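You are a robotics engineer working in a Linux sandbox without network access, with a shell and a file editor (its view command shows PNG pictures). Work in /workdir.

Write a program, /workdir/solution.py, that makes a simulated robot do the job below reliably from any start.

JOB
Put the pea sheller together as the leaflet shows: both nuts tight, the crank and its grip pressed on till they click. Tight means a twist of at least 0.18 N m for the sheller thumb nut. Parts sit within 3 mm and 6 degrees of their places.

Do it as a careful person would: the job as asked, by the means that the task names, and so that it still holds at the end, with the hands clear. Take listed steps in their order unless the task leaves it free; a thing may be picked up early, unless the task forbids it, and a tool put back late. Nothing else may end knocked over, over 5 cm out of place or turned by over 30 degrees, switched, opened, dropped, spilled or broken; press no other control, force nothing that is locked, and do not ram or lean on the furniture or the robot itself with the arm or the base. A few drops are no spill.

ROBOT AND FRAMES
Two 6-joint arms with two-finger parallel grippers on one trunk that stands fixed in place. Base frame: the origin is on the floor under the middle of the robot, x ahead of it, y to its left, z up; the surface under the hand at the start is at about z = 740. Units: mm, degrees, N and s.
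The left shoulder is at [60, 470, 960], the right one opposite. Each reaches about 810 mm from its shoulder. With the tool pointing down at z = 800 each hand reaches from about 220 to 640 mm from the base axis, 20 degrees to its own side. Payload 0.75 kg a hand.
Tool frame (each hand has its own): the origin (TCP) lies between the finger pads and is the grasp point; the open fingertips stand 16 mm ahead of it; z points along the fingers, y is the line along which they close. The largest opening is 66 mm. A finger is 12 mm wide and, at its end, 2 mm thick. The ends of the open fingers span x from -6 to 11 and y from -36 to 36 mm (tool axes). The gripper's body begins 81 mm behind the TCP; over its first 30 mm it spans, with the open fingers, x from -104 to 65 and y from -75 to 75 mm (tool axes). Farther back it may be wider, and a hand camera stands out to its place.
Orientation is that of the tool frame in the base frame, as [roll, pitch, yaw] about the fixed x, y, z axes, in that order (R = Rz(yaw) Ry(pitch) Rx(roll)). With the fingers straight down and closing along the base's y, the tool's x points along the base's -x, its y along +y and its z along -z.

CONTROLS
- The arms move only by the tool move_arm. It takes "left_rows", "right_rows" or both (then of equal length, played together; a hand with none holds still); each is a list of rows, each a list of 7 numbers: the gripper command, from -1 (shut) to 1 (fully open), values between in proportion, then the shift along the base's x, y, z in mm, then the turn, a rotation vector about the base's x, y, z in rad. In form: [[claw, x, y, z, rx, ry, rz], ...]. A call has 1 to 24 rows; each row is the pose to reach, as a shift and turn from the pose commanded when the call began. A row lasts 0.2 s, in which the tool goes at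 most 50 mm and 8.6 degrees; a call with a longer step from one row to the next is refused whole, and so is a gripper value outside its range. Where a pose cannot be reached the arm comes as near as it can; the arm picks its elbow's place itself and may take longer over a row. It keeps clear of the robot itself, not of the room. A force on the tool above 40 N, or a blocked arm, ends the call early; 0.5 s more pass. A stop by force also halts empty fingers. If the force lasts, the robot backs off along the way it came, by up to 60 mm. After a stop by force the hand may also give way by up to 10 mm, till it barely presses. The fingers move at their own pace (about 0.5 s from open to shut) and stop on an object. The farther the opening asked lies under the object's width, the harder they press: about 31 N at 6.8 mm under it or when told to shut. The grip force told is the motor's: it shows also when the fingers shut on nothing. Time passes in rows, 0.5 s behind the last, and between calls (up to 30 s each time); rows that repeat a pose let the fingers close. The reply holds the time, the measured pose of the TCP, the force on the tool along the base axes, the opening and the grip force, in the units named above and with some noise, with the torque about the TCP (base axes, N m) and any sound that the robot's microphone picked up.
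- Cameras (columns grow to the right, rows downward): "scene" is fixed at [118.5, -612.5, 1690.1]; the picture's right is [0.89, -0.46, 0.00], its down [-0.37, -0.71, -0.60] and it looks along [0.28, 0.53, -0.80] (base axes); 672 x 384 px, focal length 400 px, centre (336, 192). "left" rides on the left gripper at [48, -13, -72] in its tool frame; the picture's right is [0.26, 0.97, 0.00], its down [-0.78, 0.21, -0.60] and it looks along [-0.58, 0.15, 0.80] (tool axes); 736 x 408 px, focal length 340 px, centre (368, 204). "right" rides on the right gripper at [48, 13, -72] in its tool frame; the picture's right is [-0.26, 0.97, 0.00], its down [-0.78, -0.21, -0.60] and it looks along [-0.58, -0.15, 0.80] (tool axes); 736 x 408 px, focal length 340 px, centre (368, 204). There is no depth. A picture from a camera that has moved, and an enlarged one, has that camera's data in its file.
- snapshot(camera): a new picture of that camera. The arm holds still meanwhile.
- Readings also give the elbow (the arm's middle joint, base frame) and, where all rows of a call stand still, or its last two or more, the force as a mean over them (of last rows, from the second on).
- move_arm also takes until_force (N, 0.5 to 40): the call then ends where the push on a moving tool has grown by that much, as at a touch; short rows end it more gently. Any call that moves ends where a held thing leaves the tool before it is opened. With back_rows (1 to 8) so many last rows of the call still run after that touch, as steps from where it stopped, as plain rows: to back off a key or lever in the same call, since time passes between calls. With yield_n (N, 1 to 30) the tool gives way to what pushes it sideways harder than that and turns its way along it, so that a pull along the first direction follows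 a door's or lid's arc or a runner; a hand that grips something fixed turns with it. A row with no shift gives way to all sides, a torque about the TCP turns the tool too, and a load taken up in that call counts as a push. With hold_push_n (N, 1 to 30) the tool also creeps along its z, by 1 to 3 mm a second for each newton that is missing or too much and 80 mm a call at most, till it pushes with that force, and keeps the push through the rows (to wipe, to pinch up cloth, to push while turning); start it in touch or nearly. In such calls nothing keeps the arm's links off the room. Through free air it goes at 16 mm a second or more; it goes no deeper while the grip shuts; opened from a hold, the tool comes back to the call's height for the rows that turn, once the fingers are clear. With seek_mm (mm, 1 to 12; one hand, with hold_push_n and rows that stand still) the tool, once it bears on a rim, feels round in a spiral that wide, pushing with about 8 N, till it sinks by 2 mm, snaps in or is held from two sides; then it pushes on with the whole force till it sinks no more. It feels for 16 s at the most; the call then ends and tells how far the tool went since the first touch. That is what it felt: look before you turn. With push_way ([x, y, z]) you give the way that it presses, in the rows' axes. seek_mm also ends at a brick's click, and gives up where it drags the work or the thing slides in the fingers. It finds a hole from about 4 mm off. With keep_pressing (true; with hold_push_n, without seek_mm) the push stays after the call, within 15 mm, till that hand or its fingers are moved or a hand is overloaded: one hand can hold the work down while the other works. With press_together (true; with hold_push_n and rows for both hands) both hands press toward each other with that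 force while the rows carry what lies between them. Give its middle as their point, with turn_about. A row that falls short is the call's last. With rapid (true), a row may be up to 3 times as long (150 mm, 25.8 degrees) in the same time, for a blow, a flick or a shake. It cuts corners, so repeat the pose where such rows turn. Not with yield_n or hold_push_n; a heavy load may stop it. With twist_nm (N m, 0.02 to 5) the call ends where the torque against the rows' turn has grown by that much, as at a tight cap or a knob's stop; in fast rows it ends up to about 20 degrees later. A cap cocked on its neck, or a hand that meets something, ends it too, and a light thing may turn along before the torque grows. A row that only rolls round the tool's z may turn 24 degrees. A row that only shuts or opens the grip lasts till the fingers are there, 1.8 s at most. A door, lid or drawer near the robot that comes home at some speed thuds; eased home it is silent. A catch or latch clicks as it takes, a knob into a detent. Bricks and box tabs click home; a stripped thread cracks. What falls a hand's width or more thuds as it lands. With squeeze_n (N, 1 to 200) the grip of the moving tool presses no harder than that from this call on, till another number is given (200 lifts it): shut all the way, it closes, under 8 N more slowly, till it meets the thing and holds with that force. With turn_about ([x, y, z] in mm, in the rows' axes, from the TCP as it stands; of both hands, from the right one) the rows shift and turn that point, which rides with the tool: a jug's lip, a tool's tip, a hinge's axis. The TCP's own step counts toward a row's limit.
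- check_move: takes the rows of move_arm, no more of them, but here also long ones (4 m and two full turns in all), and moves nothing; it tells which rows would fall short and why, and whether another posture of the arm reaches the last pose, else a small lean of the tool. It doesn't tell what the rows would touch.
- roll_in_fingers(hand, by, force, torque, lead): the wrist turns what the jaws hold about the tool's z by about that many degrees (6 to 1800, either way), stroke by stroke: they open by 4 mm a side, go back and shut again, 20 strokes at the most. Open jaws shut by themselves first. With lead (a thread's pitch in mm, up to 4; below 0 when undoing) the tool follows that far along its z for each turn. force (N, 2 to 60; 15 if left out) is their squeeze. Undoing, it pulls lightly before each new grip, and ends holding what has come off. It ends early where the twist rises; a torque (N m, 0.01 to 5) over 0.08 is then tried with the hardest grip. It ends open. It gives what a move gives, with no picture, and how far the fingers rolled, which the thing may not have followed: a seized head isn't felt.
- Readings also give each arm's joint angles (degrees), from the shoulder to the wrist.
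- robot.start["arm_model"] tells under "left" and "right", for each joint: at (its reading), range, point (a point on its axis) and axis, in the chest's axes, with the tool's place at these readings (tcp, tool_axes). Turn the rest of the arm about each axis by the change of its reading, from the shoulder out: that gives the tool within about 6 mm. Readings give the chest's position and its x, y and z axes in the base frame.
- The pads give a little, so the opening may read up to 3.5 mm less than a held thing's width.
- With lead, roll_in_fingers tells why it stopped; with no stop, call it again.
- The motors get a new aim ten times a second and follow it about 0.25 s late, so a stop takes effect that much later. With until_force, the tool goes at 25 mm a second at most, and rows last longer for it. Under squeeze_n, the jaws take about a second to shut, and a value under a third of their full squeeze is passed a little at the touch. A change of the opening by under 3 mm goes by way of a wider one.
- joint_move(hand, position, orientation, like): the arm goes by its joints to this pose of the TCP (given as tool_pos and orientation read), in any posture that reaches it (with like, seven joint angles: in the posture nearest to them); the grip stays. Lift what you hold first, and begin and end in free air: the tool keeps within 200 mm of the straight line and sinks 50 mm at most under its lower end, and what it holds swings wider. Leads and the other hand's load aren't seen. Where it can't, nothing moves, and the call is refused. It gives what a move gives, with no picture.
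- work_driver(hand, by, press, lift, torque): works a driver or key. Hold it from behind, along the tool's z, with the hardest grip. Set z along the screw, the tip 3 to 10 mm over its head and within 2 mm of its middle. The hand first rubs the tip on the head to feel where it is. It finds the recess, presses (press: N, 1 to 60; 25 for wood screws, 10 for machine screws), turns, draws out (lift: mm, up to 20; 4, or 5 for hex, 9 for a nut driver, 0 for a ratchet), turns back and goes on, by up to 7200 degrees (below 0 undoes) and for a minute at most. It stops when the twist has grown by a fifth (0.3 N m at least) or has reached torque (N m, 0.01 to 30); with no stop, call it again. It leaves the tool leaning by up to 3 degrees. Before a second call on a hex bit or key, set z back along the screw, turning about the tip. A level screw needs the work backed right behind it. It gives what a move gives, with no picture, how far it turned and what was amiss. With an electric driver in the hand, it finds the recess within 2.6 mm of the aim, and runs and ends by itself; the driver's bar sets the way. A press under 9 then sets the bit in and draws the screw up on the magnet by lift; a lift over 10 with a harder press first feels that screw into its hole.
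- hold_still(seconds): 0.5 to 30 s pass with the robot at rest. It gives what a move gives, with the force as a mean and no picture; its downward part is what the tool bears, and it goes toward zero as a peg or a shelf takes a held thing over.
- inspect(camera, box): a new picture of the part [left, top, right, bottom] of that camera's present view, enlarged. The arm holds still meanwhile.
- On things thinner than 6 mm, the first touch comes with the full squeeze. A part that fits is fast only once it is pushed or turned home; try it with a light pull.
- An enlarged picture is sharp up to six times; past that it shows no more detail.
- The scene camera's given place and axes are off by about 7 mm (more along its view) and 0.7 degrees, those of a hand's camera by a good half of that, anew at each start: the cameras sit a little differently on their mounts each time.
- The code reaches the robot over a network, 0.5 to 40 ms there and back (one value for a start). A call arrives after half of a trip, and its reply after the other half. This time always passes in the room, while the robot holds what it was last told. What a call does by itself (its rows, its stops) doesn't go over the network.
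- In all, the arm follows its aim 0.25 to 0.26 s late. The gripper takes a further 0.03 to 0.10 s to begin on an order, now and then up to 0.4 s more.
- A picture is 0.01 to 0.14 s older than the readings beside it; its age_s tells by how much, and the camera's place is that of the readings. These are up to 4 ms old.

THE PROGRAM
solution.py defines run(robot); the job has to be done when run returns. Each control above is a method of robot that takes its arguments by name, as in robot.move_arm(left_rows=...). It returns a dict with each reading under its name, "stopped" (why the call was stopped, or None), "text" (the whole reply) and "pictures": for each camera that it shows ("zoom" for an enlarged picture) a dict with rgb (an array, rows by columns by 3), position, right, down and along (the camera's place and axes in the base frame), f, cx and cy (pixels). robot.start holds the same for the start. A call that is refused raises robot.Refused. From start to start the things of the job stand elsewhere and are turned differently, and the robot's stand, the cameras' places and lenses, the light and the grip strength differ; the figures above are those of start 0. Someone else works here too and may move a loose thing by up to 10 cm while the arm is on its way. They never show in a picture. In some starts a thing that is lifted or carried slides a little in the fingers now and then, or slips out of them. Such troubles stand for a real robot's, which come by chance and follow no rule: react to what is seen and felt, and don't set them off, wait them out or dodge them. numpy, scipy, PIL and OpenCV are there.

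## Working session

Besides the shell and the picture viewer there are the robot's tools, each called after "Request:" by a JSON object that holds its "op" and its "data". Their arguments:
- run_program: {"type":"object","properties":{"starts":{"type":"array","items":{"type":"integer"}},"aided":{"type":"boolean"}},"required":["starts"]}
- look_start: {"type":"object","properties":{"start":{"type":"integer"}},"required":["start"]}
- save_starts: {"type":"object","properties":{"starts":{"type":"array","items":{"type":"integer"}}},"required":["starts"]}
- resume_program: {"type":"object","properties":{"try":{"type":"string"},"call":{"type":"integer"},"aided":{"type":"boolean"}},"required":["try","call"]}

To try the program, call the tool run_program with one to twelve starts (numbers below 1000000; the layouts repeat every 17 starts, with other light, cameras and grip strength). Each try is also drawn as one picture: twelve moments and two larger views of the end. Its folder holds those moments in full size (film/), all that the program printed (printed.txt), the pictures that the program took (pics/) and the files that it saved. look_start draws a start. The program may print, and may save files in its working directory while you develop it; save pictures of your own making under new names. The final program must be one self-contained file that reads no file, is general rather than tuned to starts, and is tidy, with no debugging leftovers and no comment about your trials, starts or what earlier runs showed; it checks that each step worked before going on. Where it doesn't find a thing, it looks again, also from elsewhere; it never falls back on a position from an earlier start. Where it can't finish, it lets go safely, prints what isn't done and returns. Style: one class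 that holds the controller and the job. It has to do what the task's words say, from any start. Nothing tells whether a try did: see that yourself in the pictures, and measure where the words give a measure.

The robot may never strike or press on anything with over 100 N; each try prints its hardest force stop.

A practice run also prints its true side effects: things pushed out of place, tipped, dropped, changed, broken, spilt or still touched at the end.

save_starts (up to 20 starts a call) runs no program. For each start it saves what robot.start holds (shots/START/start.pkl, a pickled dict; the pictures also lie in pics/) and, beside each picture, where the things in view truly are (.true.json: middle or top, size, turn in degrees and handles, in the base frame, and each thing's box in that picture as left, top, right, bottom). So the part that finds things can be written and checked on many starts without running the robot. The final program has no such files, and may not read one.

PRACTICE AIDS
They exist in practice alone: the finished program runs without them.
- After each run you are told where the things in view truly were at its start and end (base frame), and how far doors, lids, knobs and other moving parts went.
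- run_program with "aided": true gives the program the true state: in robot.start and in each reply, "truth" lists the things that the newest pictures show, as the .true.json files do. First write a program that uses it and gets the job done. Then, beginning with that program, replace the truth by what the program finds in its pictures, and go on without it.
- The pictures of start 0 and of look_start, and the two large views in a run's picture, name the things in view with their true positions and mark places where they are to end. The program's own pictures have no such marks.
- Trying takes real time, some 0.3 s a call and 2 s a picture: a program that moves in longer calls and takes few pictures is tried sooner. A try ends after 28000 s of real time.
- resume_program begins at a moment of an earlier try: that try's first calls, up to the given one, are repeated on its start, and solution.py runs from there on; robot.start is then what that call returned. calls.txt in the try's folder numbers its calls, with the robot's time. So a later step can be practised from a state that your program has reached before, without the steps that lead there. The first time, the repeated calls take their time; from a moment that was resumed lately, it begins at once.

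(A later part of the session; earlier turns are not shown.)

```bash
cd /workdir; cat src/c_view.py src/d_kin.py
```

```text
# ---------------------------------------------------------------- pictures

PAINTS = [("wood", 0.05, 0.02), ("wood", -0.05, 0.01), ("grey", -0.15, -0.22), ("gold", 0.13, 0.36), ("gold", 0.03, 0.62),
          ("red", 0.63, -0.12), ("blue", -0.46, -0.45), ("green", -0.6, 0.1), ("cloth", 0.45, 0.2), ("cloth", -0.5, -0.22)]


def chroma(rgb):
    """Log ratios of red to green and of green to blue, which shadows hardly change."""
    logs = np.log(cv2.GaussianBlur(np.asarray(rgb, np.float32), (0, 0), 0.7) + 5)
    return logs[..., :2] - logs[..., 1:]


def wood_colour(rgb):
    colours = chroma(rgb)
    return np.median(colours[(colours > (0.06, 0.15)).all(2) & (np.mean(rgb, 2) > 50)], axis=0)


class Fit:
    """A fitted pose, what the picture tells about it, and what share of how much edge agreed."""

    def __init__(self, place, information=None, score=0.0, length=0.0):
        self.pose, self.score, self.length = place, score, length
        self.information = np.zeros((6, 6)) if information is None else information


class View:
    """One picture with the pose of its camera; finds shapes in it by their edges."""

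    def __init__(self, picture, camera, wood=(0.17, 0.31)):
        self.rgb, self.wood = np.asarray(picture["rgb"]), np.float32(wood)
        self.f, self.middle = picture["f"], np.array([picture["cx"], picture["cy"]]) - 0.5
        self.camera = camera
        self.size = np.array(self.rgb.shape[1::-1])
        self.fingers = []
        self._levels = {}

    def tone(self):
        """Log brightness and two stretched colour differences, so that shadows count for little."""
        r, g, b = np.log(self.rgb.astype(np.float32) + 12).transpose(2, 0, 1)
        return cv2.GaussianBlur(np.dstack([(r + g + b) / 3, 1.5 * (r - g), 1.5 * (g - b)]), (0, 0), 0.8)

    def labels(self):
        """For each pixel, the nearest of the PAINTS."""
        u, v = (chroma(self.rgb) - self.wood).transpose(2, 0, 1)
        return np.argmin([(u - a) ** 2 + (v - b) ** 2 for _, a, b in PAINTS], axis=0).astype(np.uint8)

    def painted(self, paints):
        return np.array([name in paints for name, _, _ in PAINTS])[self.labels]

    @property
    def eye(self):
        return self.camera[:3, 3]

    def project(self, points):
        p = apply(inv(self.camera), points)
        return self.middle + self.f * p[..., :2] / np.maximum(p[..., 2:], 1)

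    def ray(self, pixel):
        return unit(self.camera[:3, :3] @ np.r_[(np.asarray(pixel) - self.middle) / self.f, 1])

    def on_level(self, pixel, height):
        ray = self.ray(pixel)
        return self.eye + ray * (height - self.eye[2]) / min(ray[2], -0.05)

    def scale(self, point):
        """Pixels to the millimetre at a point."""
        return self.f / max((point - self.eye) @ self.camera[:3, 2], 20)

    def unhidden(self, points, others, fingers=True):
        seen = np.ones(len(points), bool)
        for bodies, grow in ((others, -0.15), (self.fingers if fingers else (), 0.4)):
            for shape, place in bodies:
                back = inv(place)
                seen[seen] = ~shape.hides(apply(back, self.eye), apply(back, points[seen]), grow)
        return seen

    def visible(self, shape, place, others=(), most=700, fingers=True):
        """The edge samples of a shape that the picture should show, and the length they stand for."""
        eye = apply(inv(place), self.eye)
        points, tangents, trust = shape.edges(eye)
        pixels = self.project(apply(place, points))
        keep = np.flatnonzero(((pixels > 3) & (pixels < self.size - 4)).all(1))
        stride = 1 + len(keep) // (3 * most)
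        keep = keep[::stride]
        keep = keep[~shape.hides(eye, points[keep])]
        keep = keep[self.unhidden(apply(place, points[keep]), others, fingers)]
        keep = keep[np.abs((unit(points[keep] - eye) * tangents[keep]).sum(1)) < 0.98]
        length = trust[keep].sum() * stride * shape.step
        keep = keep[::1 + len(keep) // most]
        return points[keep], tangents[keep], trust[keep], length

    def normals(self, place, points, tangents):
        pixels = self.project(apply(place, points))
        along = unit(self.project(apply(place, points + 0.1 * tangents)) - pixels)
        return pixels, np.c_[-along[:, 1], along[:, 0]]

    def jacobian(self, place, points, normals):
        """How far each edge moves across itself, in pixels, for a twist of the shape."""
        local = inv(self.camera) @ place
        p = apply(local, points)
        pull = np.c_[normals, -(normals * p[:, :2]).sum(1) / p[:, 2]] * (self.f / p[:, 2:]) @ local[:3, :3]
        return np.c_[np.cross(points, pull), pull]

    def across(self, pixels, normals, reach, expected):
        """Distance along each normal to the likeliest edge in the picture, and its strength."""
        steps = np.arange(-reach - 2, reach + 3, dtype=np.float32)
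        line = pixels[:, None] + steps[None, :, None] * normals[:, None]
        along = np.c_[normals[:, 1], -normals[:, 0]][:, None]
        tones = sum(cv2.remap(self.tone, (line + k * along).astype(np.float32), None, cv2.INTER_LINEAR,
                              borderMode=cv2.BORDER_REPLICATE) for k in (-1.5, 0, 1.5)) / 3
        slope = np.linalg.norm(tones[:, 2:] - tones[:, :-2], axis=2)
        left, mid, right = slope[:, :-2], slope[:, 1:-1], slope[:, 2:]
        strength = np.where((mid >= left) & (mid > right), mid ** 2 / (mid ** 2 + 0.09 ** 2), 0)
        best = (strength * np.exp(-0.5 * (steps[2:-2] / expected) ** 2)).argmax(1)
        row = np.arange(len(best))
        a, b, c = left[row, best], mid[row, best], right[row, best]
        fine = np.clip(0.5 * (a - c) / np.minimum(a - 2 * b + c, -1e-6), -0.5, 0.5)
        return best - reach + fine, strength[row, best]

    def _oriented(self, level):
        """Edge strength in eight directions, in the picture shrunk level times."""
        if level not in self._levels:
            tone = cv2.resize(self.tone, None, fx=1 / level, fy=1 / level, interpolation=cv2.INTER_AREA)
            gx, gy = (cv2.Sobel(tone, cv2.CV_32F, *d) / 4 for d in ((1, 0), (0, 1)))
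            xx, yy, xy = (gx * gx).sum(2), (gy * gy).sum(2), (gx * gy).sum(2)
            energy = xx + yy + 0.1 ** 2
            maps = []
            for a in np.arange(8) * np.pi / 8:
                part = np.maximum((xx - yy) * np.cos(2 * a) + 2 * xy * np.sin(2 * a), 0) / energy
                maps.append(cv2.GaussianBlur(part * part, (0, 0), 0.7))
            self._levels[level] = np.array(maps)
        return self._levels[level]

    def slide(self, shape, place, reach, others=(), most=250, fingers=True):
        """Shifts a shape across the picture, by up to reach mm, to where its edges agree best."""
        centre = apply(place, shape.centre)
        scale = self.scale(centre)
        level = int(np.clip(round(min(reach * scale / 14, shape.radius * scale / 14)), 1, 6))
        points, tangents, trust, _ = self.visible(shape, place, others, most, fingers)
        if len(points) < 8:
            return place, 0.0
        pixels, normals = self.normals(place, points, tangents)
        maps, n = self._oriented(level), int(np.ceil(reach * scale / level))
        spots = np.round((pixels + 0.5) / level - 0.5).astype(int)
        bins = np.round(np.arctan2(normals[:, 1], normals[:, 0]) * 8 / np.pi).astype(int) % 8
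        span = np.arange(-n, n + 1)
        rows = np.clip(spots[:, 1, None] + span, 0, maps.shape[1] - 1)
        columns = np.clip(spots[:, 0, None] + span, 0, maps.shape[2] - 1)
        votes = np.tensordot(trust / trust.sum(), maps[bins[:, None, None], rows[:, :, None], columns[:, None]], 1)
        votes *= 1 - 0.1 * (span[:, None] ** 2 + span ** 2) / n ** 2
        row, column = np.unravel_index(votes.argmax(), votes.shape)
        return self.moved(place, centre, level * np.array([span[column], span[row]])), float(votes.max())

    def moved(self, place, centre, pixels):
        """A pose shifted across the picture by that many pixels."""
        seen = self.eye + self.ray(self.project(centre) + pixels) * np.linalg.norm(centre - self.eye)
        return shifted(place, seen - centre)

    def outline(self, bodies, corner=(0, 0), zoom=1.0, size=None):
        """The pixels that bodies cover, in the picture or in a scaled part of it."""
        mask = np.zeros(self.size[::-1] if size is None else size, np.uint8)
        for shape, place in bodies:
            pixels = np.clip((self.project(apply(place, shape.corners)) - corner) * zoom * 16, -1e6, 1e6).astype(np.int32)
            for piece in np.split(pixels, shape.cuts):
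                cv2.fillConvexPoly(mask, cv2.convexHull(piece), 1, shift=4)
        return mask

    def covered(self, bodies, margin=2):
        """The pixels taken by the fingers and by those bodies."""
        return cv2.dilate(self.outline([*self.fingers, *bodies]), np.ones((2 * margin + 1,) * 2)) > 0

    def evidence(self, paints, bodies):
        """1 where the picture shows those paints, -1 where it doesn't, 0 where a body may hide them."""
        return np.where(self.covered(bodies), 0, 2 * self.painted(paints).astype(np.float32) - 1)

    def match(self, shape, places, evidence, reach=0.0, fineness=20):
        """Shifts poses that share a centre to where their outlines suit the evidence; gives them with scores."""
        centre = apply(places[0], shape.centre)
        middle = self.project(centre)
        extent = max(np.abs(self.project(apply(place, shape.corners)) - middle).max() for place in places[::1 + len(places) // 40])
        zoom = min(1.0, 1.2 * fineness / extent)
        half, slack = int(1.1 * extent * zoom) + 4, int(reach * self.scale(centre) * zoom)
        warp = np.c_[zoom * np.eye(2), half + slack - zoom * middle]
        patch = cv2.warpAffine(cv2.blur(evidence, (int(1 / zoom) | 1,) * 2), warp, (2 * (half + slack) + 1,) * 2)
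        result = []
        for place in places:
            inside = self.outline([(shape, place)], middle - half / zoom, zoom, (2 * half + 1,) * 2).astype(np.float32)
            around = cv2.dilate(inside, np.ones((1 + 2 * (fineness // 10),) * 2)) - inside
            scores = cv2.matchTemplate(patch, inside / max(inside.sum(), 1) - around / max(around.sum(), 1), cv2.TM_CCORR)
            _, best, _, spot = cv2.minMaxLoc(scores)
            result.append((best / 2, place, (np.array(spot) - slack) / zoom))
        result.sort(key=lambda entry: -entry[0])
        return [(score, self.moved(place, centre, pixels)) for score, place, pixels in result[:40]]

    def blobs(self, bodies, height, open_share=0.6):
        """Patches of paint amid wood, apart from the bodies: paint, place at that height, extent in mm."""
        hidden, wood = self.covered(bodies, 3), self.painted(["wood"])
        hidden[[0, 1, -2, -1]] = hidden[:, [0, 1, -2, -1]] = True
        result = []
        for paint in ("green", "red", "blue", "gold", "grey"):
            mask = cv2.morphologyEx((self.painted([paint]) & ~hidden).astype(np.uint8), cv2.MORPH_OPEN, np.ones((3, 3)))
            _, labels, stats, middles = cv2.connectedComponentsWithStats(mask)
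            for k in sorted(np.flatnonzero(stats[1:, 4] > 30) + 1, key=lambda k: -stats[k, 4]):
                point = self.on_level(middles[k], height)
                scale = self.scale(point)
                around = (cv2.dilate((labels == k).astype(np.uint8), np.ones((9, 9))) > 0) & (labels != k)
                if (stats[k, 4] > 70 * scale ** 2 and 1 - hidden[around].mean() > open_share
                        and wood[around & ~hidden].mean() > 0.35):
                    result.append((paint, point, max(stats[k, 2:4]) / scale))
        return result

    def shows(self, points, others=(), margin=15):
        """Which of the points lie well inside the picture with nothing in front of them."""
        pixels = self.project(points)
        return ((pixels > margin) & (pixels < self.size - margin)).all(1) & self.unhidden(points, others)

    def fit(self, shape, place, covariance, others=(), prior=None, reach=2.5, rounds=9, fingers=True):
        """Refines a pose whose edges lie within reach mm; covariance tells how sure the prior is.

        The shape may grow a little, so that an error in its size isn't taken for depth."""
        prior = place if prior is None else prior
        stiffness = np.diag(np.r_[np.zeros(6), shape.size_doubt ** -2])
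        stiffness[:6, :6] = np.linalg.inv(covariance)
        scale = self.scale(apply(place, shape.centre))
        noise, growth = np.hypot(0.5, 0.12 * scale), 0.0
        widths = np.geomspace(max(reach * scale / 2, 2 * noise), 1.5 * noise, rounds)
        for k, width in enumerate(widths):
            if k % 3 == 0:
                nominal, tangents, trust, length = self.visible(shape, place, others, fingers=fingers)
                if len(nominal) < 10:
                    return Fit(place)
            points = nominal + growth * (nominal - shape.centre)
            pixels, normals = self.normals(place, points, tangents)
            gaps, strength = self.across(pixels, normals, int(2.5 * width) + 1, 1.3 * width)
            jacobian = self.jacobian(place, points, normals)
            jacobian = np.c_[jacobian, (jacobian[:, 3:] * (nominal - shape.centre)).sum(1)]
            pull, change = np.r_[offset(place, prior), -growth], np.zeros(7)
            share = min(1.0, 40 / len(points)) / noise ** 2
            for _ in range(3):
                weights = trust * strength / (1 + ((gaps - jacobian @ change) / width) ** 2) ** 2
                information = share * (jacobian.T * weights) @ jacobian
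                change = np.linalg.solve(information + stiffness, share * jacobian.T @ (weights * gaps) + stiffness @ pull)
            place, growth = nudge(place, change[:6]), growth + change[6]
        agree = strength * np.exp(-0.5 * ((gaps - jacobian @ change) / (1.5 * noise)) ** 2)
        information = information - np.outer(information[6], information[6]) / (information + stiffness)[6, 6]
        return Fit(place, information[:6, :6], float(trust @ agree / trust.sum()), length)

# ---------------------------------------------------------------- arms

LINKS = np.array([(0, 0, 0), (59.5, 0, 300), (0, 0, 200), (0, 0, 100), (0, 0, 105), (0, 0, 94.8)])
AXES = np.array([Z, Y, Y, Z, Y, Z])
LOWEST = np.array([-170, -95, 9, -168, -98, -169.])
HIGHEST = np.array([170, 69, 165, 168, 119, 169.])
JERKINESS = np.array([0.07, 0.15, 0.14, 0.2, 0.14, 0.2])
OPENING = 66.0


def wrapped(degrees):
    return (degrees + 180) % 360 - 180


class Arm:
    """The geometry of one arm and what is known about its state; angles are in degrees."""

    def __init__(self, name, start):
        self.name = name
        self.side = 1 if name == "left" else -1
        self.signs = np.where(AXES[:, 2] > 0, -self.side, 1)
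        self.shoulder = self.told_shoulder = np.array(start["chest position"]) + (60, 470 * self.side, 0)
        self.offsets = np.zeros(6)
        self.errors = slice(0, 15) if name == "left" else slice(15, 30)
        tool, camera = self.told_tool(start), self.told_camera(start["pictures"][name])
        self.told_mount = pose((48.3, -12.8 * self.side, -72.4), tool[:3, :3].T @ camera[:3, :3])
        self.told_bias = camera[:3, 3] - (tool @ self.told_mount)[:3, 3]
        self.mount = self.told_mount
        self.wood = wood_colour(start["pictures"][name]["rgb"])
        self.read(start)
        self.aim = self.told_joints + (0, -0.6, -0.1, 0, 0, 0)
        self.sag = np.array([0, 0.1, 0, 0, 0, 0])
        self.claw = 1.0
        self.load = None
        self.hold = None
        self.pinched = None

    def told_tool(self, reply):
        rotation = Rotation.from_euler("xyz", reply[self.name + "_orientation"], degrees=True)
        return pose(reply[self.name + "_tool_pos"], rotation.as_matrix())

    @staticmethod
    def told_camera(picture):
        axes = np.array([picture["right"], picture["down"], picture["along"]]).T
        return pose(picture["position"], orthonormal(axes))

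    def read(self, reply):
        self.told_joints = np.delete(reply[self.name + "_joint angles"], 2) * self.signs
        self.match(self.told_tool(reply))
        self.width = reply[self.name + "_width"]
        self.force = np.array(reply[self.name + "_contact_force"])

    def match(self, told_tool):
        """Refines the rounded joint readings by the finer reading of the tool's pose."""
        weights = np.r_[1500, 1500, 1500, 15, 15, 15]
        told_tool = shifted(told_tool, self.shoulder - self.told_shoulder)
        for _ in range(2):
            jacobian = self.jacobian(self.told_joints) * weights[:, None]
            gap = offset(self.forward(self.told_joints), told_tool) * weights
            self.told_joints = self.told_joints + np.linalg.solve(jacobian.T @ jacobian + np.eye(6), jacobian.T @ gap)

    @property
    def joints(self):
        return self.told_joints + self.offsets

    @property
    def tool(self):
        return self.forward(self.joints)

    def chain(self, joints):
        """The pose of the far end of each link."""
        joints = np.radians(joints)
        result, current = [], pose(self.shoulder)
        for j, (axis, link) in enumerate(zip(AXES, LINKS)):
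            k = skew(axis)
            a = joints[..., j, None, None]
            step = np.zeros(joints.shape[:-1] + (4, 4))
            step[..., :3, :3] = np.eye(3) + np.sin(a) * k + (1 - np.cos(a)) * (k @ k)
            step[..., :3, 3], step[..., 3, 3] = step[..., :3, :3] @ link, 1
            current = current @ step
            result.append(current)
        return result

    def forward(self, joints):
        return self.chain(joints)[-1]

    def jacobian(self, joints):
        """The twist of the tool, in its own axes, for a degree of each joint."""
        chain = self.chain(joints)
        back = inv(chain[-1])
        columns = [adjoint(back @ end @ pose(-link))[:, :3] @ axis for end, axis, link in zip(chain, AXES, LINKS)]
        return np.radians(np.array(columns).T)

    def inverse(self, tools, twist=0.0):
        """Joint angles for tool poses, with the forearm rolled nearest to twist; NaN if out of reach."""
        upper, bend = np.hypot(*LINKS[1, ::2]), np.arctan2(*LINKS[1, ::2])
        fore, hand = LINKS[2:4, 2].sum(), LINKS[4:, 2].sum()
        wrist = tools[..., :3, 3] - hand * tools[..., :3, 2] - self.shoulder
        span, out = np.linalg.norm(wrist, axis=-1), np.hypot(wrist[..., 0], wrist[..., 1])
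        with np.errstate(invalid="ignore"):
            elbow = np.arccos((span ** 2 - upper ** 2 - fore ** 2) / (2 * upper * fore)) + bend
            lean = np.arccos((span ** 2 + upper ** 2 - fore ** 2) / (2 * upper * span))
        waist, lift = np.arctan2(wrist[..., 1], wrist[..., 0]), np.arctan2(out, wrist[..., 2]) - lean - bend
        joints = np.zeros(span.shape + (6,))
        joints[..., :3] = np.degrees(np.stack([waist, lift, elbow], -1))
        m = np.swapaxes(self.chain(joints)[2][..., :3, :3], -1, -2) @ tools[..., :3, :3]
        roll = np.degrees(np.arctan2(m[..., 1, 2], m[..., 0, 2]))
        flip = np.abs(wrapped(roll - twist)) > 90
        joints[..., 3] = wrapped(roll + 180 * flip)
        joints[..., 4] = np.degrees(np.arccos(np.clip(m[..., 2, 2], -1, 1))) * (1 - 2 * flip)
        joints[..., 5] = wrapped(np.degrees(np.arctan2(m[..., 2, 1], -m[..., 2, 0])) + 180 * flip)
        return joints

    def lead(self, joints, way):
        """How far the aims must lie from the joints to move them forward (1), back (-1) or not at all (0)."""
        reach = np.linalg.norm((self.forward(joints)[..., :3, 3] - self.shoulder)[..., :2], axis=-1)
        friction = np.multiply.outer(np.ones_like(reach), [0.08, 0, 0.36, 0.1, 0.27, 0.1])
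        friction[..., 1] = 0.45 + 0.0017 * reach
        return self.sag + friction * (way - np.eye(6)[1])

    def aims(self, path):
        """The aims that lead the joints along a path, and the way in which each joint moves last."""
        stuck, ways = self.joints, [np.zeros(6)]
        for joints in path:
            moving = np.abs(joints - stuck) > JERKINESS / 3
            ways.append(np.where(moving, np.sign(joints - stuck), ways[-1]))
            stuck = np.where(moving, joints, stuck)
        return path - self.offsets + self.lead(path, np.array(ways[1:])), ways[-1]

    def learn_sag(self, ways):
        """After a move in free air, the aim of a joint that moved lies at the edge of its friction, any other within it."""
        excess = self.aim - self.told_joints - self.lead(self.joints, 0)
        friction = self.lead(self.joints, 1) - self.lead(self.joints, 0)
        self.sag = self.sag + np.where(ways, 0.8 * (excess - ways * friction), excess - np.clip(excess, -friction, friction))

    @staticmethod
    def slack(joints):
        """Degrees to the nearest limit, the stretched elbow included; below zero if out of reach."""
        room = np.minimum(joints - LOWEST, HIGHEST - joints).min(-1)
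        return np.nan_to_num(np.minimum(room, joints[..., 2] - 27), nan=-99)

    def trace(self, tools, first):
        """The joint angles along tool poses, going on from first; None if they can't be followed."""
        path, previous = [], first
        for tool in tools:
            joints = self.inverse(tool, previous[3])
            if self.slack(joints) < -4 or np.abs(joints - previous).max() > 25:
                return None
            path.append(joints)
            previous = joints
```

```bash
cd /workdir; cat src/e_arm.py src/f_plan.py
```

```text
# ---------------------------------------------------------------- the controller and the job

STANDOFF = 40.0
Plan = collections.namedtuple("Plan", "arm grasp tool spot")


class Setback(Exception):
    """A step did not go as planned."""


class PeaSheller:
    """Moves the arms, keeps track of the things on the table, and does the job."""

    def __init__(self, robot):
        self.robot = robot
        self.arms = [Arm(name, robot.start) for name in ("left", "right")]
        self.frame = None
        self.things, self.haunts = [], []
        self.top = np.array([(240, -650), (790, 750)])
        self.furniture = {"stand": (Shape(box((-300, 175), (-600, 600), (600, 835)), 100), pose()),
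                          "wall": (Shape(box((-300, 1100), (0, 300), (600, 1600)), 100), pose((0, 570, 0))),
                          "unknown": (Shape(box((175, 1100), (-800, 800), (700, 800))
                                            + box((660, 1100), (-400, 600), (800, 1080)), 100), pose())}
        each_arm = np.r_[1, 0.5, 0.8, 2, 2, 3, np.radians([0.4, 0.4, 0.4]), 3, 3, 5, 2, 2, 1.5]
        self.doubt = np.diag(np.r_[each_arm, each_arm, 0.001, 0.001, 0, 0, 0, 1] ** 2)
        self.steps = leaflet_steps()
        self.reply = robot.start

    # ------------------------------------------------------------ moving

    def call(self, control, **arguments):
        self.reply = getattr(self.robot, control)(**arguments)
        for arm in self.arms:
            arm.read(self.reply)
        return self.reply

    def follow(self, arm, path, pace=1.0, free=True, **options):
        """Runs along joint positions; free tells that the hand is in free air all the way."""
        path, first = np.atleast_2d(path), arm.joints
        aims, ways = arm.aims(path)
        self.play({arm: aims}, pace, **options)
        if free:
            moved = arm.joints - first
            arm.learn_sag(np.where(np.abs(path - first).max(0) > 2, ways, np.sign(moved) * (np.abs(moved) > JERKINESS)))

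    def play(self, paths, pace=1.0, **options):
        """Sends paths of joint aims, one for each arm named, as rows of even length."""
        paths = {arm: np.vstack([arm.aim, aims]) for arm, aims in paths.items()}
        efforts = []
        for arm, aims in paths.items():
            tools = arm.forward(aims)
            cosines = (np.einsum("nij,nij->n", tools[1:, :3, :3], tools[:-1, :3, :3]) - 1) / 2
            efforts += [np.linalg.norm(np.diff(tools[:, :3, 3], axis=0), axis=1) / 45,
                        np.degrees(np.arccos(np.clip(cosines, -1, 1))) / 7.8, np.abs(np.diff(aims, axis=0)).max(1) / 9]
        done = np.r_[0, np.cumsum(np.max(efforts, axis=0) + 1e-9)]
        marks = np.linspace(0, done[-1], 1 + int(np.ceil(done[-1] / pace)))[1:]
        for chunk in np.array_split(marks, int(np.ceil(len(marks) / 24))):
            rows = {}
            for arm, aims in paths.items():
                steps = np.array([np.interp(chunk, done, column) for column in aims.T]).T
                origin, arm.aim = arm.forward(arm.aim), steps[-1]
                rows[arm.name + "_rows"] = [[arm.claw, *(tool[:3, 3] - origin[:3, 3]), *rotvec(tool[:3, :3] @ origin[:3, :3].T)]
                                            for tool in arm.forward(steps)]
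            if self.call("move_arm", **rows, **options)["stopped"]:
                for arm in paths:
                    arm.aim = arm.told_joints.copy()
                raise Setback("the arm was stopped: " + self.reply["stopped"])

    def relax(self, *arms):
        """Takes all push off the hands, so that they stay put when they let go."""
        self.play({arm: arm.told_joints + arm.lead(arm.told_joints, 0) for arm in arms}, 0.3)

    @staticmethod
    def between(start, end, step=8.0):
        """Poses on the straight way from one pose to another."""
        shift, twist = end[:3, 3] - start[:3, 3], rotvec(end[:3, :3] @ start[:3, :3].T)
        count = 1 + int(max(np.linalg.norm(shift) / step, np.degrees(np.linalg.norm(twist)) / 2.5))
        return [pose(start[:3, 3] + s * shift, rot(s * twist) @ start[:3, :3]) for s in np.linspace(0, 1, count + 1)[1:]]

    @staticmethod
    def sweep(*corners):
        """Joint positions on the way through the given ones."""
        return np.vstack([np.linspace(a, b, 2 + int(np.abs(b - a).max() / 2))[1:] for a, b in zip(corners, corners[1:])])

    def straight(self, arm, tool, pace=1.0, free=True, **options):
        path = arm.trace(self.between(arm.tool, tool), arm.joints)
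        if path is None:
            raise Setback("the arm can't follow a straight way")
        self.follow(arm, path, pace, free, **options)

    def fingers(self, arm, width, **options):
        claw = float(np.clip(2 * width / OPENING - 1, -1, 1))
        if claw != arm.claw:
            arm.claw = claw
            self.call("move_arm", **{arm.name + "_rows": [[claw, 0, 0, 0, 0, 0, 0]]}, **options)

    # ------------------------------------------------------------ looking

    def look(self, arm, point=None, field=None):
        """A picture from a hand; with point and field, enlarged to show that many mm round the point."""
        if point is None:
            picture = self.robot.snapshot(camera=arm.name)["pictures"][arm.name]
        else:
            whole = View(self.robot.start["pictures"][arm.name], arm.tool @ arm.mount)
            half = whole.size / 2 * np.clip(field * whole.scale(point) / whole.size[1], 1 / 6, 1)
            middle = np.clip(whole.project(point), half, whole.size - half)
            corners = [int(round(v)) for v in (*(middle - half), *(middle + half))]
            picture = self.robot.inspect(camera=arm.name, box=corners)["pictures"]["zoom"]
        return self.view(arm, picture)

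    def view(self, arm, picture):
        arm.match(shifted(arm.told_camera(picture), -arm.told_bias) @ inv(arm.told_mount))
        view = View(picture, arm.tool @ arm.mount, arm.wood)
        view.fingers = [(finger_shape(round(arm.width, 1)), arm.tool)]
        return view

    def learn(self, sensitivity, noise, belief, fit):
        """Kalman update of joint offsets, camera mounts and the frame's pose from one fit."""
        expected = sensitivity @ self.doubt @ sensitivity.T + noise
        gain = self.doubt @ sensitivity.T @ np.linalg.inv(expected)
        change = gain @ offset(belief, fit.pose)
        self.doubt -= gain @ (expected - np.linalg.inv(fit.information + np.linalg.inv(expected))) @ gain.T
        self.doubt = (self.doubt + self.doubt.T) / 2
        for arm in self.arms:
            joints, mount, shoulder = np.split(change[arm.errors], (6, 12))
            arm.offsets, arm.mount, arm.shoulder = arm.offsets + joints, nudge(arm.mount, mount), arm.shoulder + shoulder
        if self.frame is not None:
            self.frame = nudge(self.frame, change[30:])

    def calibrate_mount(self, arm, view):
        """Finds where the camera really sits on the hand, from the fingers in its picture."""
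        shape, tool = view.fingers[0]
        sensitivity = np.zeros((6, 36))
        sensitivity[:, arm.errors][:, 6:12] = -adjoint(arm.mount)
        noise = spread(0.2, 0.25)
        covariance = sensitivity @ self.doubt @ sensitivity.T + noise
        guesses = [view.slide(shape, shifted(tool, depth * view.camera[:3, 2]), 10, fingers=False)[0]
                   for depth in range(-15, 16, 3)]
        fits = [view.fit(shape, guess, covariance, prior=tool, reach=3, rounds=12, fingers=False) for guess in guesses]
        best = max(fits, key=lambda fit: fit.score)
        if best.score > 0.3:
            self.learn(sensitivity, noise, tool, best)
        return best

    def sight_frame(self, arm, view, others=(), guess=None):
        """Fits the frame in a picture and learns from it; gives its pose as seen, or None if it isn't there."""
        from_camera = -adjoint(inv(self.frame) @ view.camera)
        sensitivity = np.zeros((6, 36))
        sensitivity[:, arm.errors] = from_camera @ np.c_[adjoint(inv(arm.mount)) @ arm.jacobian(arm.joints), np.eye(6),
                                                         np.r_[np.zeros((3, 3)), view.camera[:3, :3].T]]
        sensitivity[:, 30:] = np.eye(6)
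        noise = from_camera @ spread(0.1, 0.3) @ from_camera.T
        covariance = sensitivity @ self.doubt @ sensitivity.T + noise
        reach = 3 * np.sqrt(np.trace(covariance[3:, 3:])) if guess is None else 0
        if guess is None:
            guess = self.frame if reach < 3 else view.slide(FRAME.shape, self.frame, reach, others)[0]
        fit = view.fit(FRAME.shape, guess, covariance, others, self.frame, *((2.5, 9) if reach < 8 else (9, 18)))
        if fit.score < (0.32 if len(others) > 3 else 0.4):
            return None
        self.learn(sensitivity, noise, self.frame, fit)
        return arm.tool @ arm.mount @ inv(view.camera) @ fit.pose

    def check_frame(self, arm):
        """The frame's pose as a hand's camera sees it from where it is."""
        self.doubt_frame(0.2, 0.5)
        view, others = self.look(arm), self.bodies([FRAME])
        seen = self.sight_frame(arm, view, others + ([] if arm.load is None else [(arm.load.shape, arm.tool @ arm.hold)]))
        if seen is None:
            raise Setback("the frame isn't where it was")
        return seen

    def doubt_frame(self, degrees, mm):
        """The frame may have slid on the table."""
        self.doubt[32:35, 32:35] += np.diag([np.radians(degrees), mm, mm]) ** 2

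    def viewpoint(self, arm, point, direction, distance, roll, pixel=(368, 130)):
        """The tool pose from which the camera sees a point along a direction, at that pixel."""
        ray = unit(np.r_[(np.array(pixel) - (368, 204)) / 340, 1])
        level = turn(Z, roll) @ np.diag([-1., 1, -1]) @ arm.mount[:3, :3]
        return pose(point - unit(direction) * distance, swing(level @ ray, direction) @ level) @ inv(arm.mount)

    def settle(self, arm, tool, spot=(0, 0, 10), way=Z, across=0.6, along=1.5, degrees=1.0, tries=6):
        """Corrects in free air till a spot of the hand is where that tool pose puts it.

        Each try moves only those joints that gain more than their jerks are likely to cost."""
        lengthwise = np.outer(way, way)
        weights = np.zeros((6, 6))
        weights[:3, :3] = np.degrees(1) / degrees * np.eye(3)
        weights[3:, 3:] = (lengthwise / along + (np.eye(3) - lengthwise) / across) @ tool[:3, :3]
        weights = weights @ adjoint(pose(-np.asarray(spot, float)))
        for attempt in range(tries + 1):
            gap = weights @ offset(arm.tool, tool)
            miss = max(np.linalg.norm(gap[:3]), np.linalg.norm(gap[3:]))
            if miss < 1 + 0.05 * attempt or attempt == tries:
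                return miss < 2
            effect, best = weights @ arm.jacobian(arm.joints), (np.inf, None)
            for chosen in list(itertools.product((0, 1), repeat=6))[1:]:
                some = effect * chosen
                step = np.linalg.solve(some.T @ some + 0.05 * np.eye(6), some.T @ gap)
                cost = np.sum((some @ step - gap) ** 2) + 0.5 * np.sum((some * JERKINESS) ** 2)
                best = min(best, (cost, step), key=lambda pair: pair[0])
            self.follow(arm, arm.joints + best[1], 0.3)

    # ------------------------------------------------------------ keeping clear

    @property
    def table(self):
        return 740.0 if self.frame is None else self.frame[2, 3]

    def bodies(self, without=()):
        """Shape and pose of everything that stands in the way."""
        carried = [arm.load for arm in self.arms]
        known = [(thing.shape, thing.pose if thing.seat is None else self.frame @ thing.seat.place)
                 for thing in self.things if thing not in without and thing not in carried]
        return known + ([] if self.frame is None or FRAME in without else [(FRAME.shape, self.frame)])

    def screens(self, thing):
        """What may hide a part."""
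        return self.bodies([thing]) + [body for name, body in self.furniture.items() if name.endswith("rim")]

    @staticmethod
    def in_sight(eye, point, screens):
        return not any(shape.hides(apply(inv(place), eye), apply(inv(place), [point]), 2)[0] for shape, place in screens)

    @staticmethod
    def arm_balls(arm, joints, width):
        """Centres and radii of balls that cover an arm in each of several postures."""
        chain = arm.chain(joints)
        balls = hand_balls(round(width, 1))
        tool, elbow, wrist = chain[-1], chain[1][:, None, :3, 3], chain[3][:, None, :3, 3]
        centres = balls[:, :3] @ np.swapaxes(tool[:, :3, :3], 1, 2) + tool[:, None, :3, 3]
        forearm = elbow + np.linspace(0, 0.85, 6)[:, None] * (wrist - elbow)
        return np.concatenate([centres, forearm], 1), np.r_[balls[:, 3], np.full(6, 45)]

    @staticmethod
    def room(centres, radii, bodies, enough=30.0):
        """The least distance from each set of balls to the bodies."""
        least = np.full(len(centres), float(enough))
        centres = centres.astype(np.float32)
        lows, highs = (centres - radii[:, None]).min(1), (centres + radii[:, None]).max(1)
        for shape, place in bodies:
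            corners = apply(place, shape.corners)
            near = np.flatnonzero(((lows < corners.max(0) + enough) & (highs > corners.min(0) - enough)).all(1))
            local = (centres[near] - np.float32(place[:3, 3])) @ np.float32(place[:3, :3])
            outside = np.maximum(np.abs(local - np.float32(shape.centre)) - np.float32(shape.high - shape.centre), 0)
            outside = np.sqrt(np.einsum("nki,nki->nk", outside, outside))
            rows, columns = np.nonzero(outside - radii < least[near, None])
            for part in np.array_split(np.arange(len(rows)), 1 + len(rows) // 5000) if len(rows) else ():
                r, c = rows[part], columns[part]
                depth = np.maximum(shape.distance(local[r, c]), np.where(outside[r, c] > 0, outside[r, c], -np.inf))
                np.minimum.at(least, near[r], depth - radii[c])
        return least

    def clearance(self, arm, joints, width=None, without=(), alone=False, enough=30.0):
        """How far an arm stays from everything in each posture; alone leaves out its load and the other arm."""
        joints = np.atleast_2d(joints)
        centres, radii = self.arm_balls(arm, joints, arm.width if width is None else width)
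        if arm.load is not None and not alone:
            points = apply(arm.hold, arm.load.shape.points[::1 + len(arm.load.shape.points) // 200])
            tools = arm.forward(joints)
            centres = np.concatenate([centres, points @ np.swapaxes(tools[:, :3, :3], 1, 2) + tools[:, None, :3, 3]], 1)
            radii = np.r_[radii, np.zeros(len(points))]
        least = self.room(centres, radii, self.bodies(without) + list(self.furniture.values()), enough)
        least = np.minimum(least, (centres[..., 2] - radii).min(1) - self.table)
        other = self.other(arm)
        return least if alone else np.minimum(least, self.apart(centres, radii, other, other.joints[None], other.width) - 15)

    def apart(self, centres, radii, arm, joints, width):
        """The least distance from each set of balls to an arm in one posture, or in one for each set."""
        theirs, their_radii = self.arm_balls(arm, joints, width)
        ours, some = ((r > 3) | (np.arange(len(r)) % 12 == 0) for r in (radii, their_radii))
        gaps = np.linalg.norm(centres[:, ours, None] - theirs[:, None, some], axis=3)
        return (gaps - radii[ours, None] - their_radii[some]).min((1, 2))

    def other(self, arm):
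        return self.arms[arm is self.arms[0]]

    def raised(self, arm, joints, height):
        """The posture with the tool lifted to a height, drawn in toward the shoulder where need be."""
        tool = arm.forward(joints)
        if tool[2, 3] >= height:
            return joints
        inward = unit((arm.shoulder - tool[:3, 3]) * (1, 1, 0))
        for back in range(0, 200, 20):
            lifted = arm.inverse(shifted(tool, Z * (height - tool[2, 3]) + back * inward), joints[3])
            if arm.slack(lifted) > -2 and np.abs(lifted - joints).max() < 80:
                return lifted
        return joints - (0, (height - tool[2, 3]) / 8, 0, 0, 0, 0)

    def route(self, arm, goal, wanted=18.0):
        """Joint positions on a clear way to a posture, lifting the hand as far as that needs."""
        start, best = arm.joints, (-np.inf, None)
        ends = self.clearance(arm, [start, goal])
        ways = [[start, self.raised(arm, start, self.table + h), self.raised(arm, goal, self.table + h), goal]
                for h in (0, 70, 120, 170, 220, 280, 350)]
        random = np.random.default_rng(0)
        for k in range(40):
            corners = ways[k] if k < len(ways) else list(ways[random.integers(2, len(ways))])
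            if k >= len(ways):
                middle = (corners[1] + corners[2]) / 2 + random.normal(size=6) * (15, 15, 15, 20, 20, 20) - (0, 10, 0, 0, 0, 0)
                corners.insert(2, np.clip(middle, LOWEST + (0, 0, 20, 0, 0, 0), HIGHEST))
            path = self.sweep(*corners)
            tips = arm.forward(path)[:, :3, 3]
            needed = np.min([np.full(len(path), wanted),
                             *(end - 1.5 + 0.12 * np.linalg.norm(tips - tip, axis=1)
                               for end, tip in zip(ends, tips[[0, -1]]))], axis=0)
            spare = (self.clearance(arm, path, enough=wanted + 1) - needed).min()
            if spare >= 0:
                return path
            best = max(best, (spare, path), key=lambda pair: pair[0])
        if best[0] < -wanted / 2:
            raise Setback("no clear way for the arm")
        return best[1]

    def travel(self, arm, goal, pace=1.0):
        self.follow(arm, self.route(arm, goal), pace)

    def park(self, arm):
        """Takes an arm out of the way, over its own side of the table."""
        tool = pose((300, 430 * arm.side, self.table + 290), np.diag([-1., 1, -1]))
        if np.linalg.norm(arm.tool[:3, 3] - tool[:3, 3]) > 40:
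            self.travel(arm, arm.inverse(tool))

    def lookout(self, arm, point, distance, slant=25.0, azimuth=None, screens=()):
        """A reachable, clear posture in which the camera sees a point from about that distance."""
        rays = [turn(Z, a) @ turn(Y, -s) @ -Z for s in (10, 25, 40, 55) for a in range(0, 360, 30)]
        options = [(ray, roll) for ray in rays for roll in range(0, 360, 30)]
        tools = np.array([self.viewpoint(arm, point, ray, distance, roll) for ray, roll in options])
        joints = arm.inverse(tools)
        costs = np.abs(joints - arm.joints) @ (0.3, 0.3, 0.2, 0.2, 0.2, 0.15) + 20 * (np.abs(joints[:, 4]) < 15)
        for k, (ray, _) in enumerate(options):
            wish = abs(angle(ray, -Z) - slant) if azimuth is None else angle(ray, turn(Z, azimuth) @ turn(Y, -slant) @ -Z)
            costs[k] += 3 * wish
        order = [k for k in np.argsort(costs) if arm.slack(joints[k]) > 3]
        for k in order[:200]:
            eye = apply(tools[k], arm.mount[:3, 3])
            if self.in_sight(eye, point, screens) and self.clearance(arm, joints[k])[0] > 25:
                return joints[k]
        return None
```

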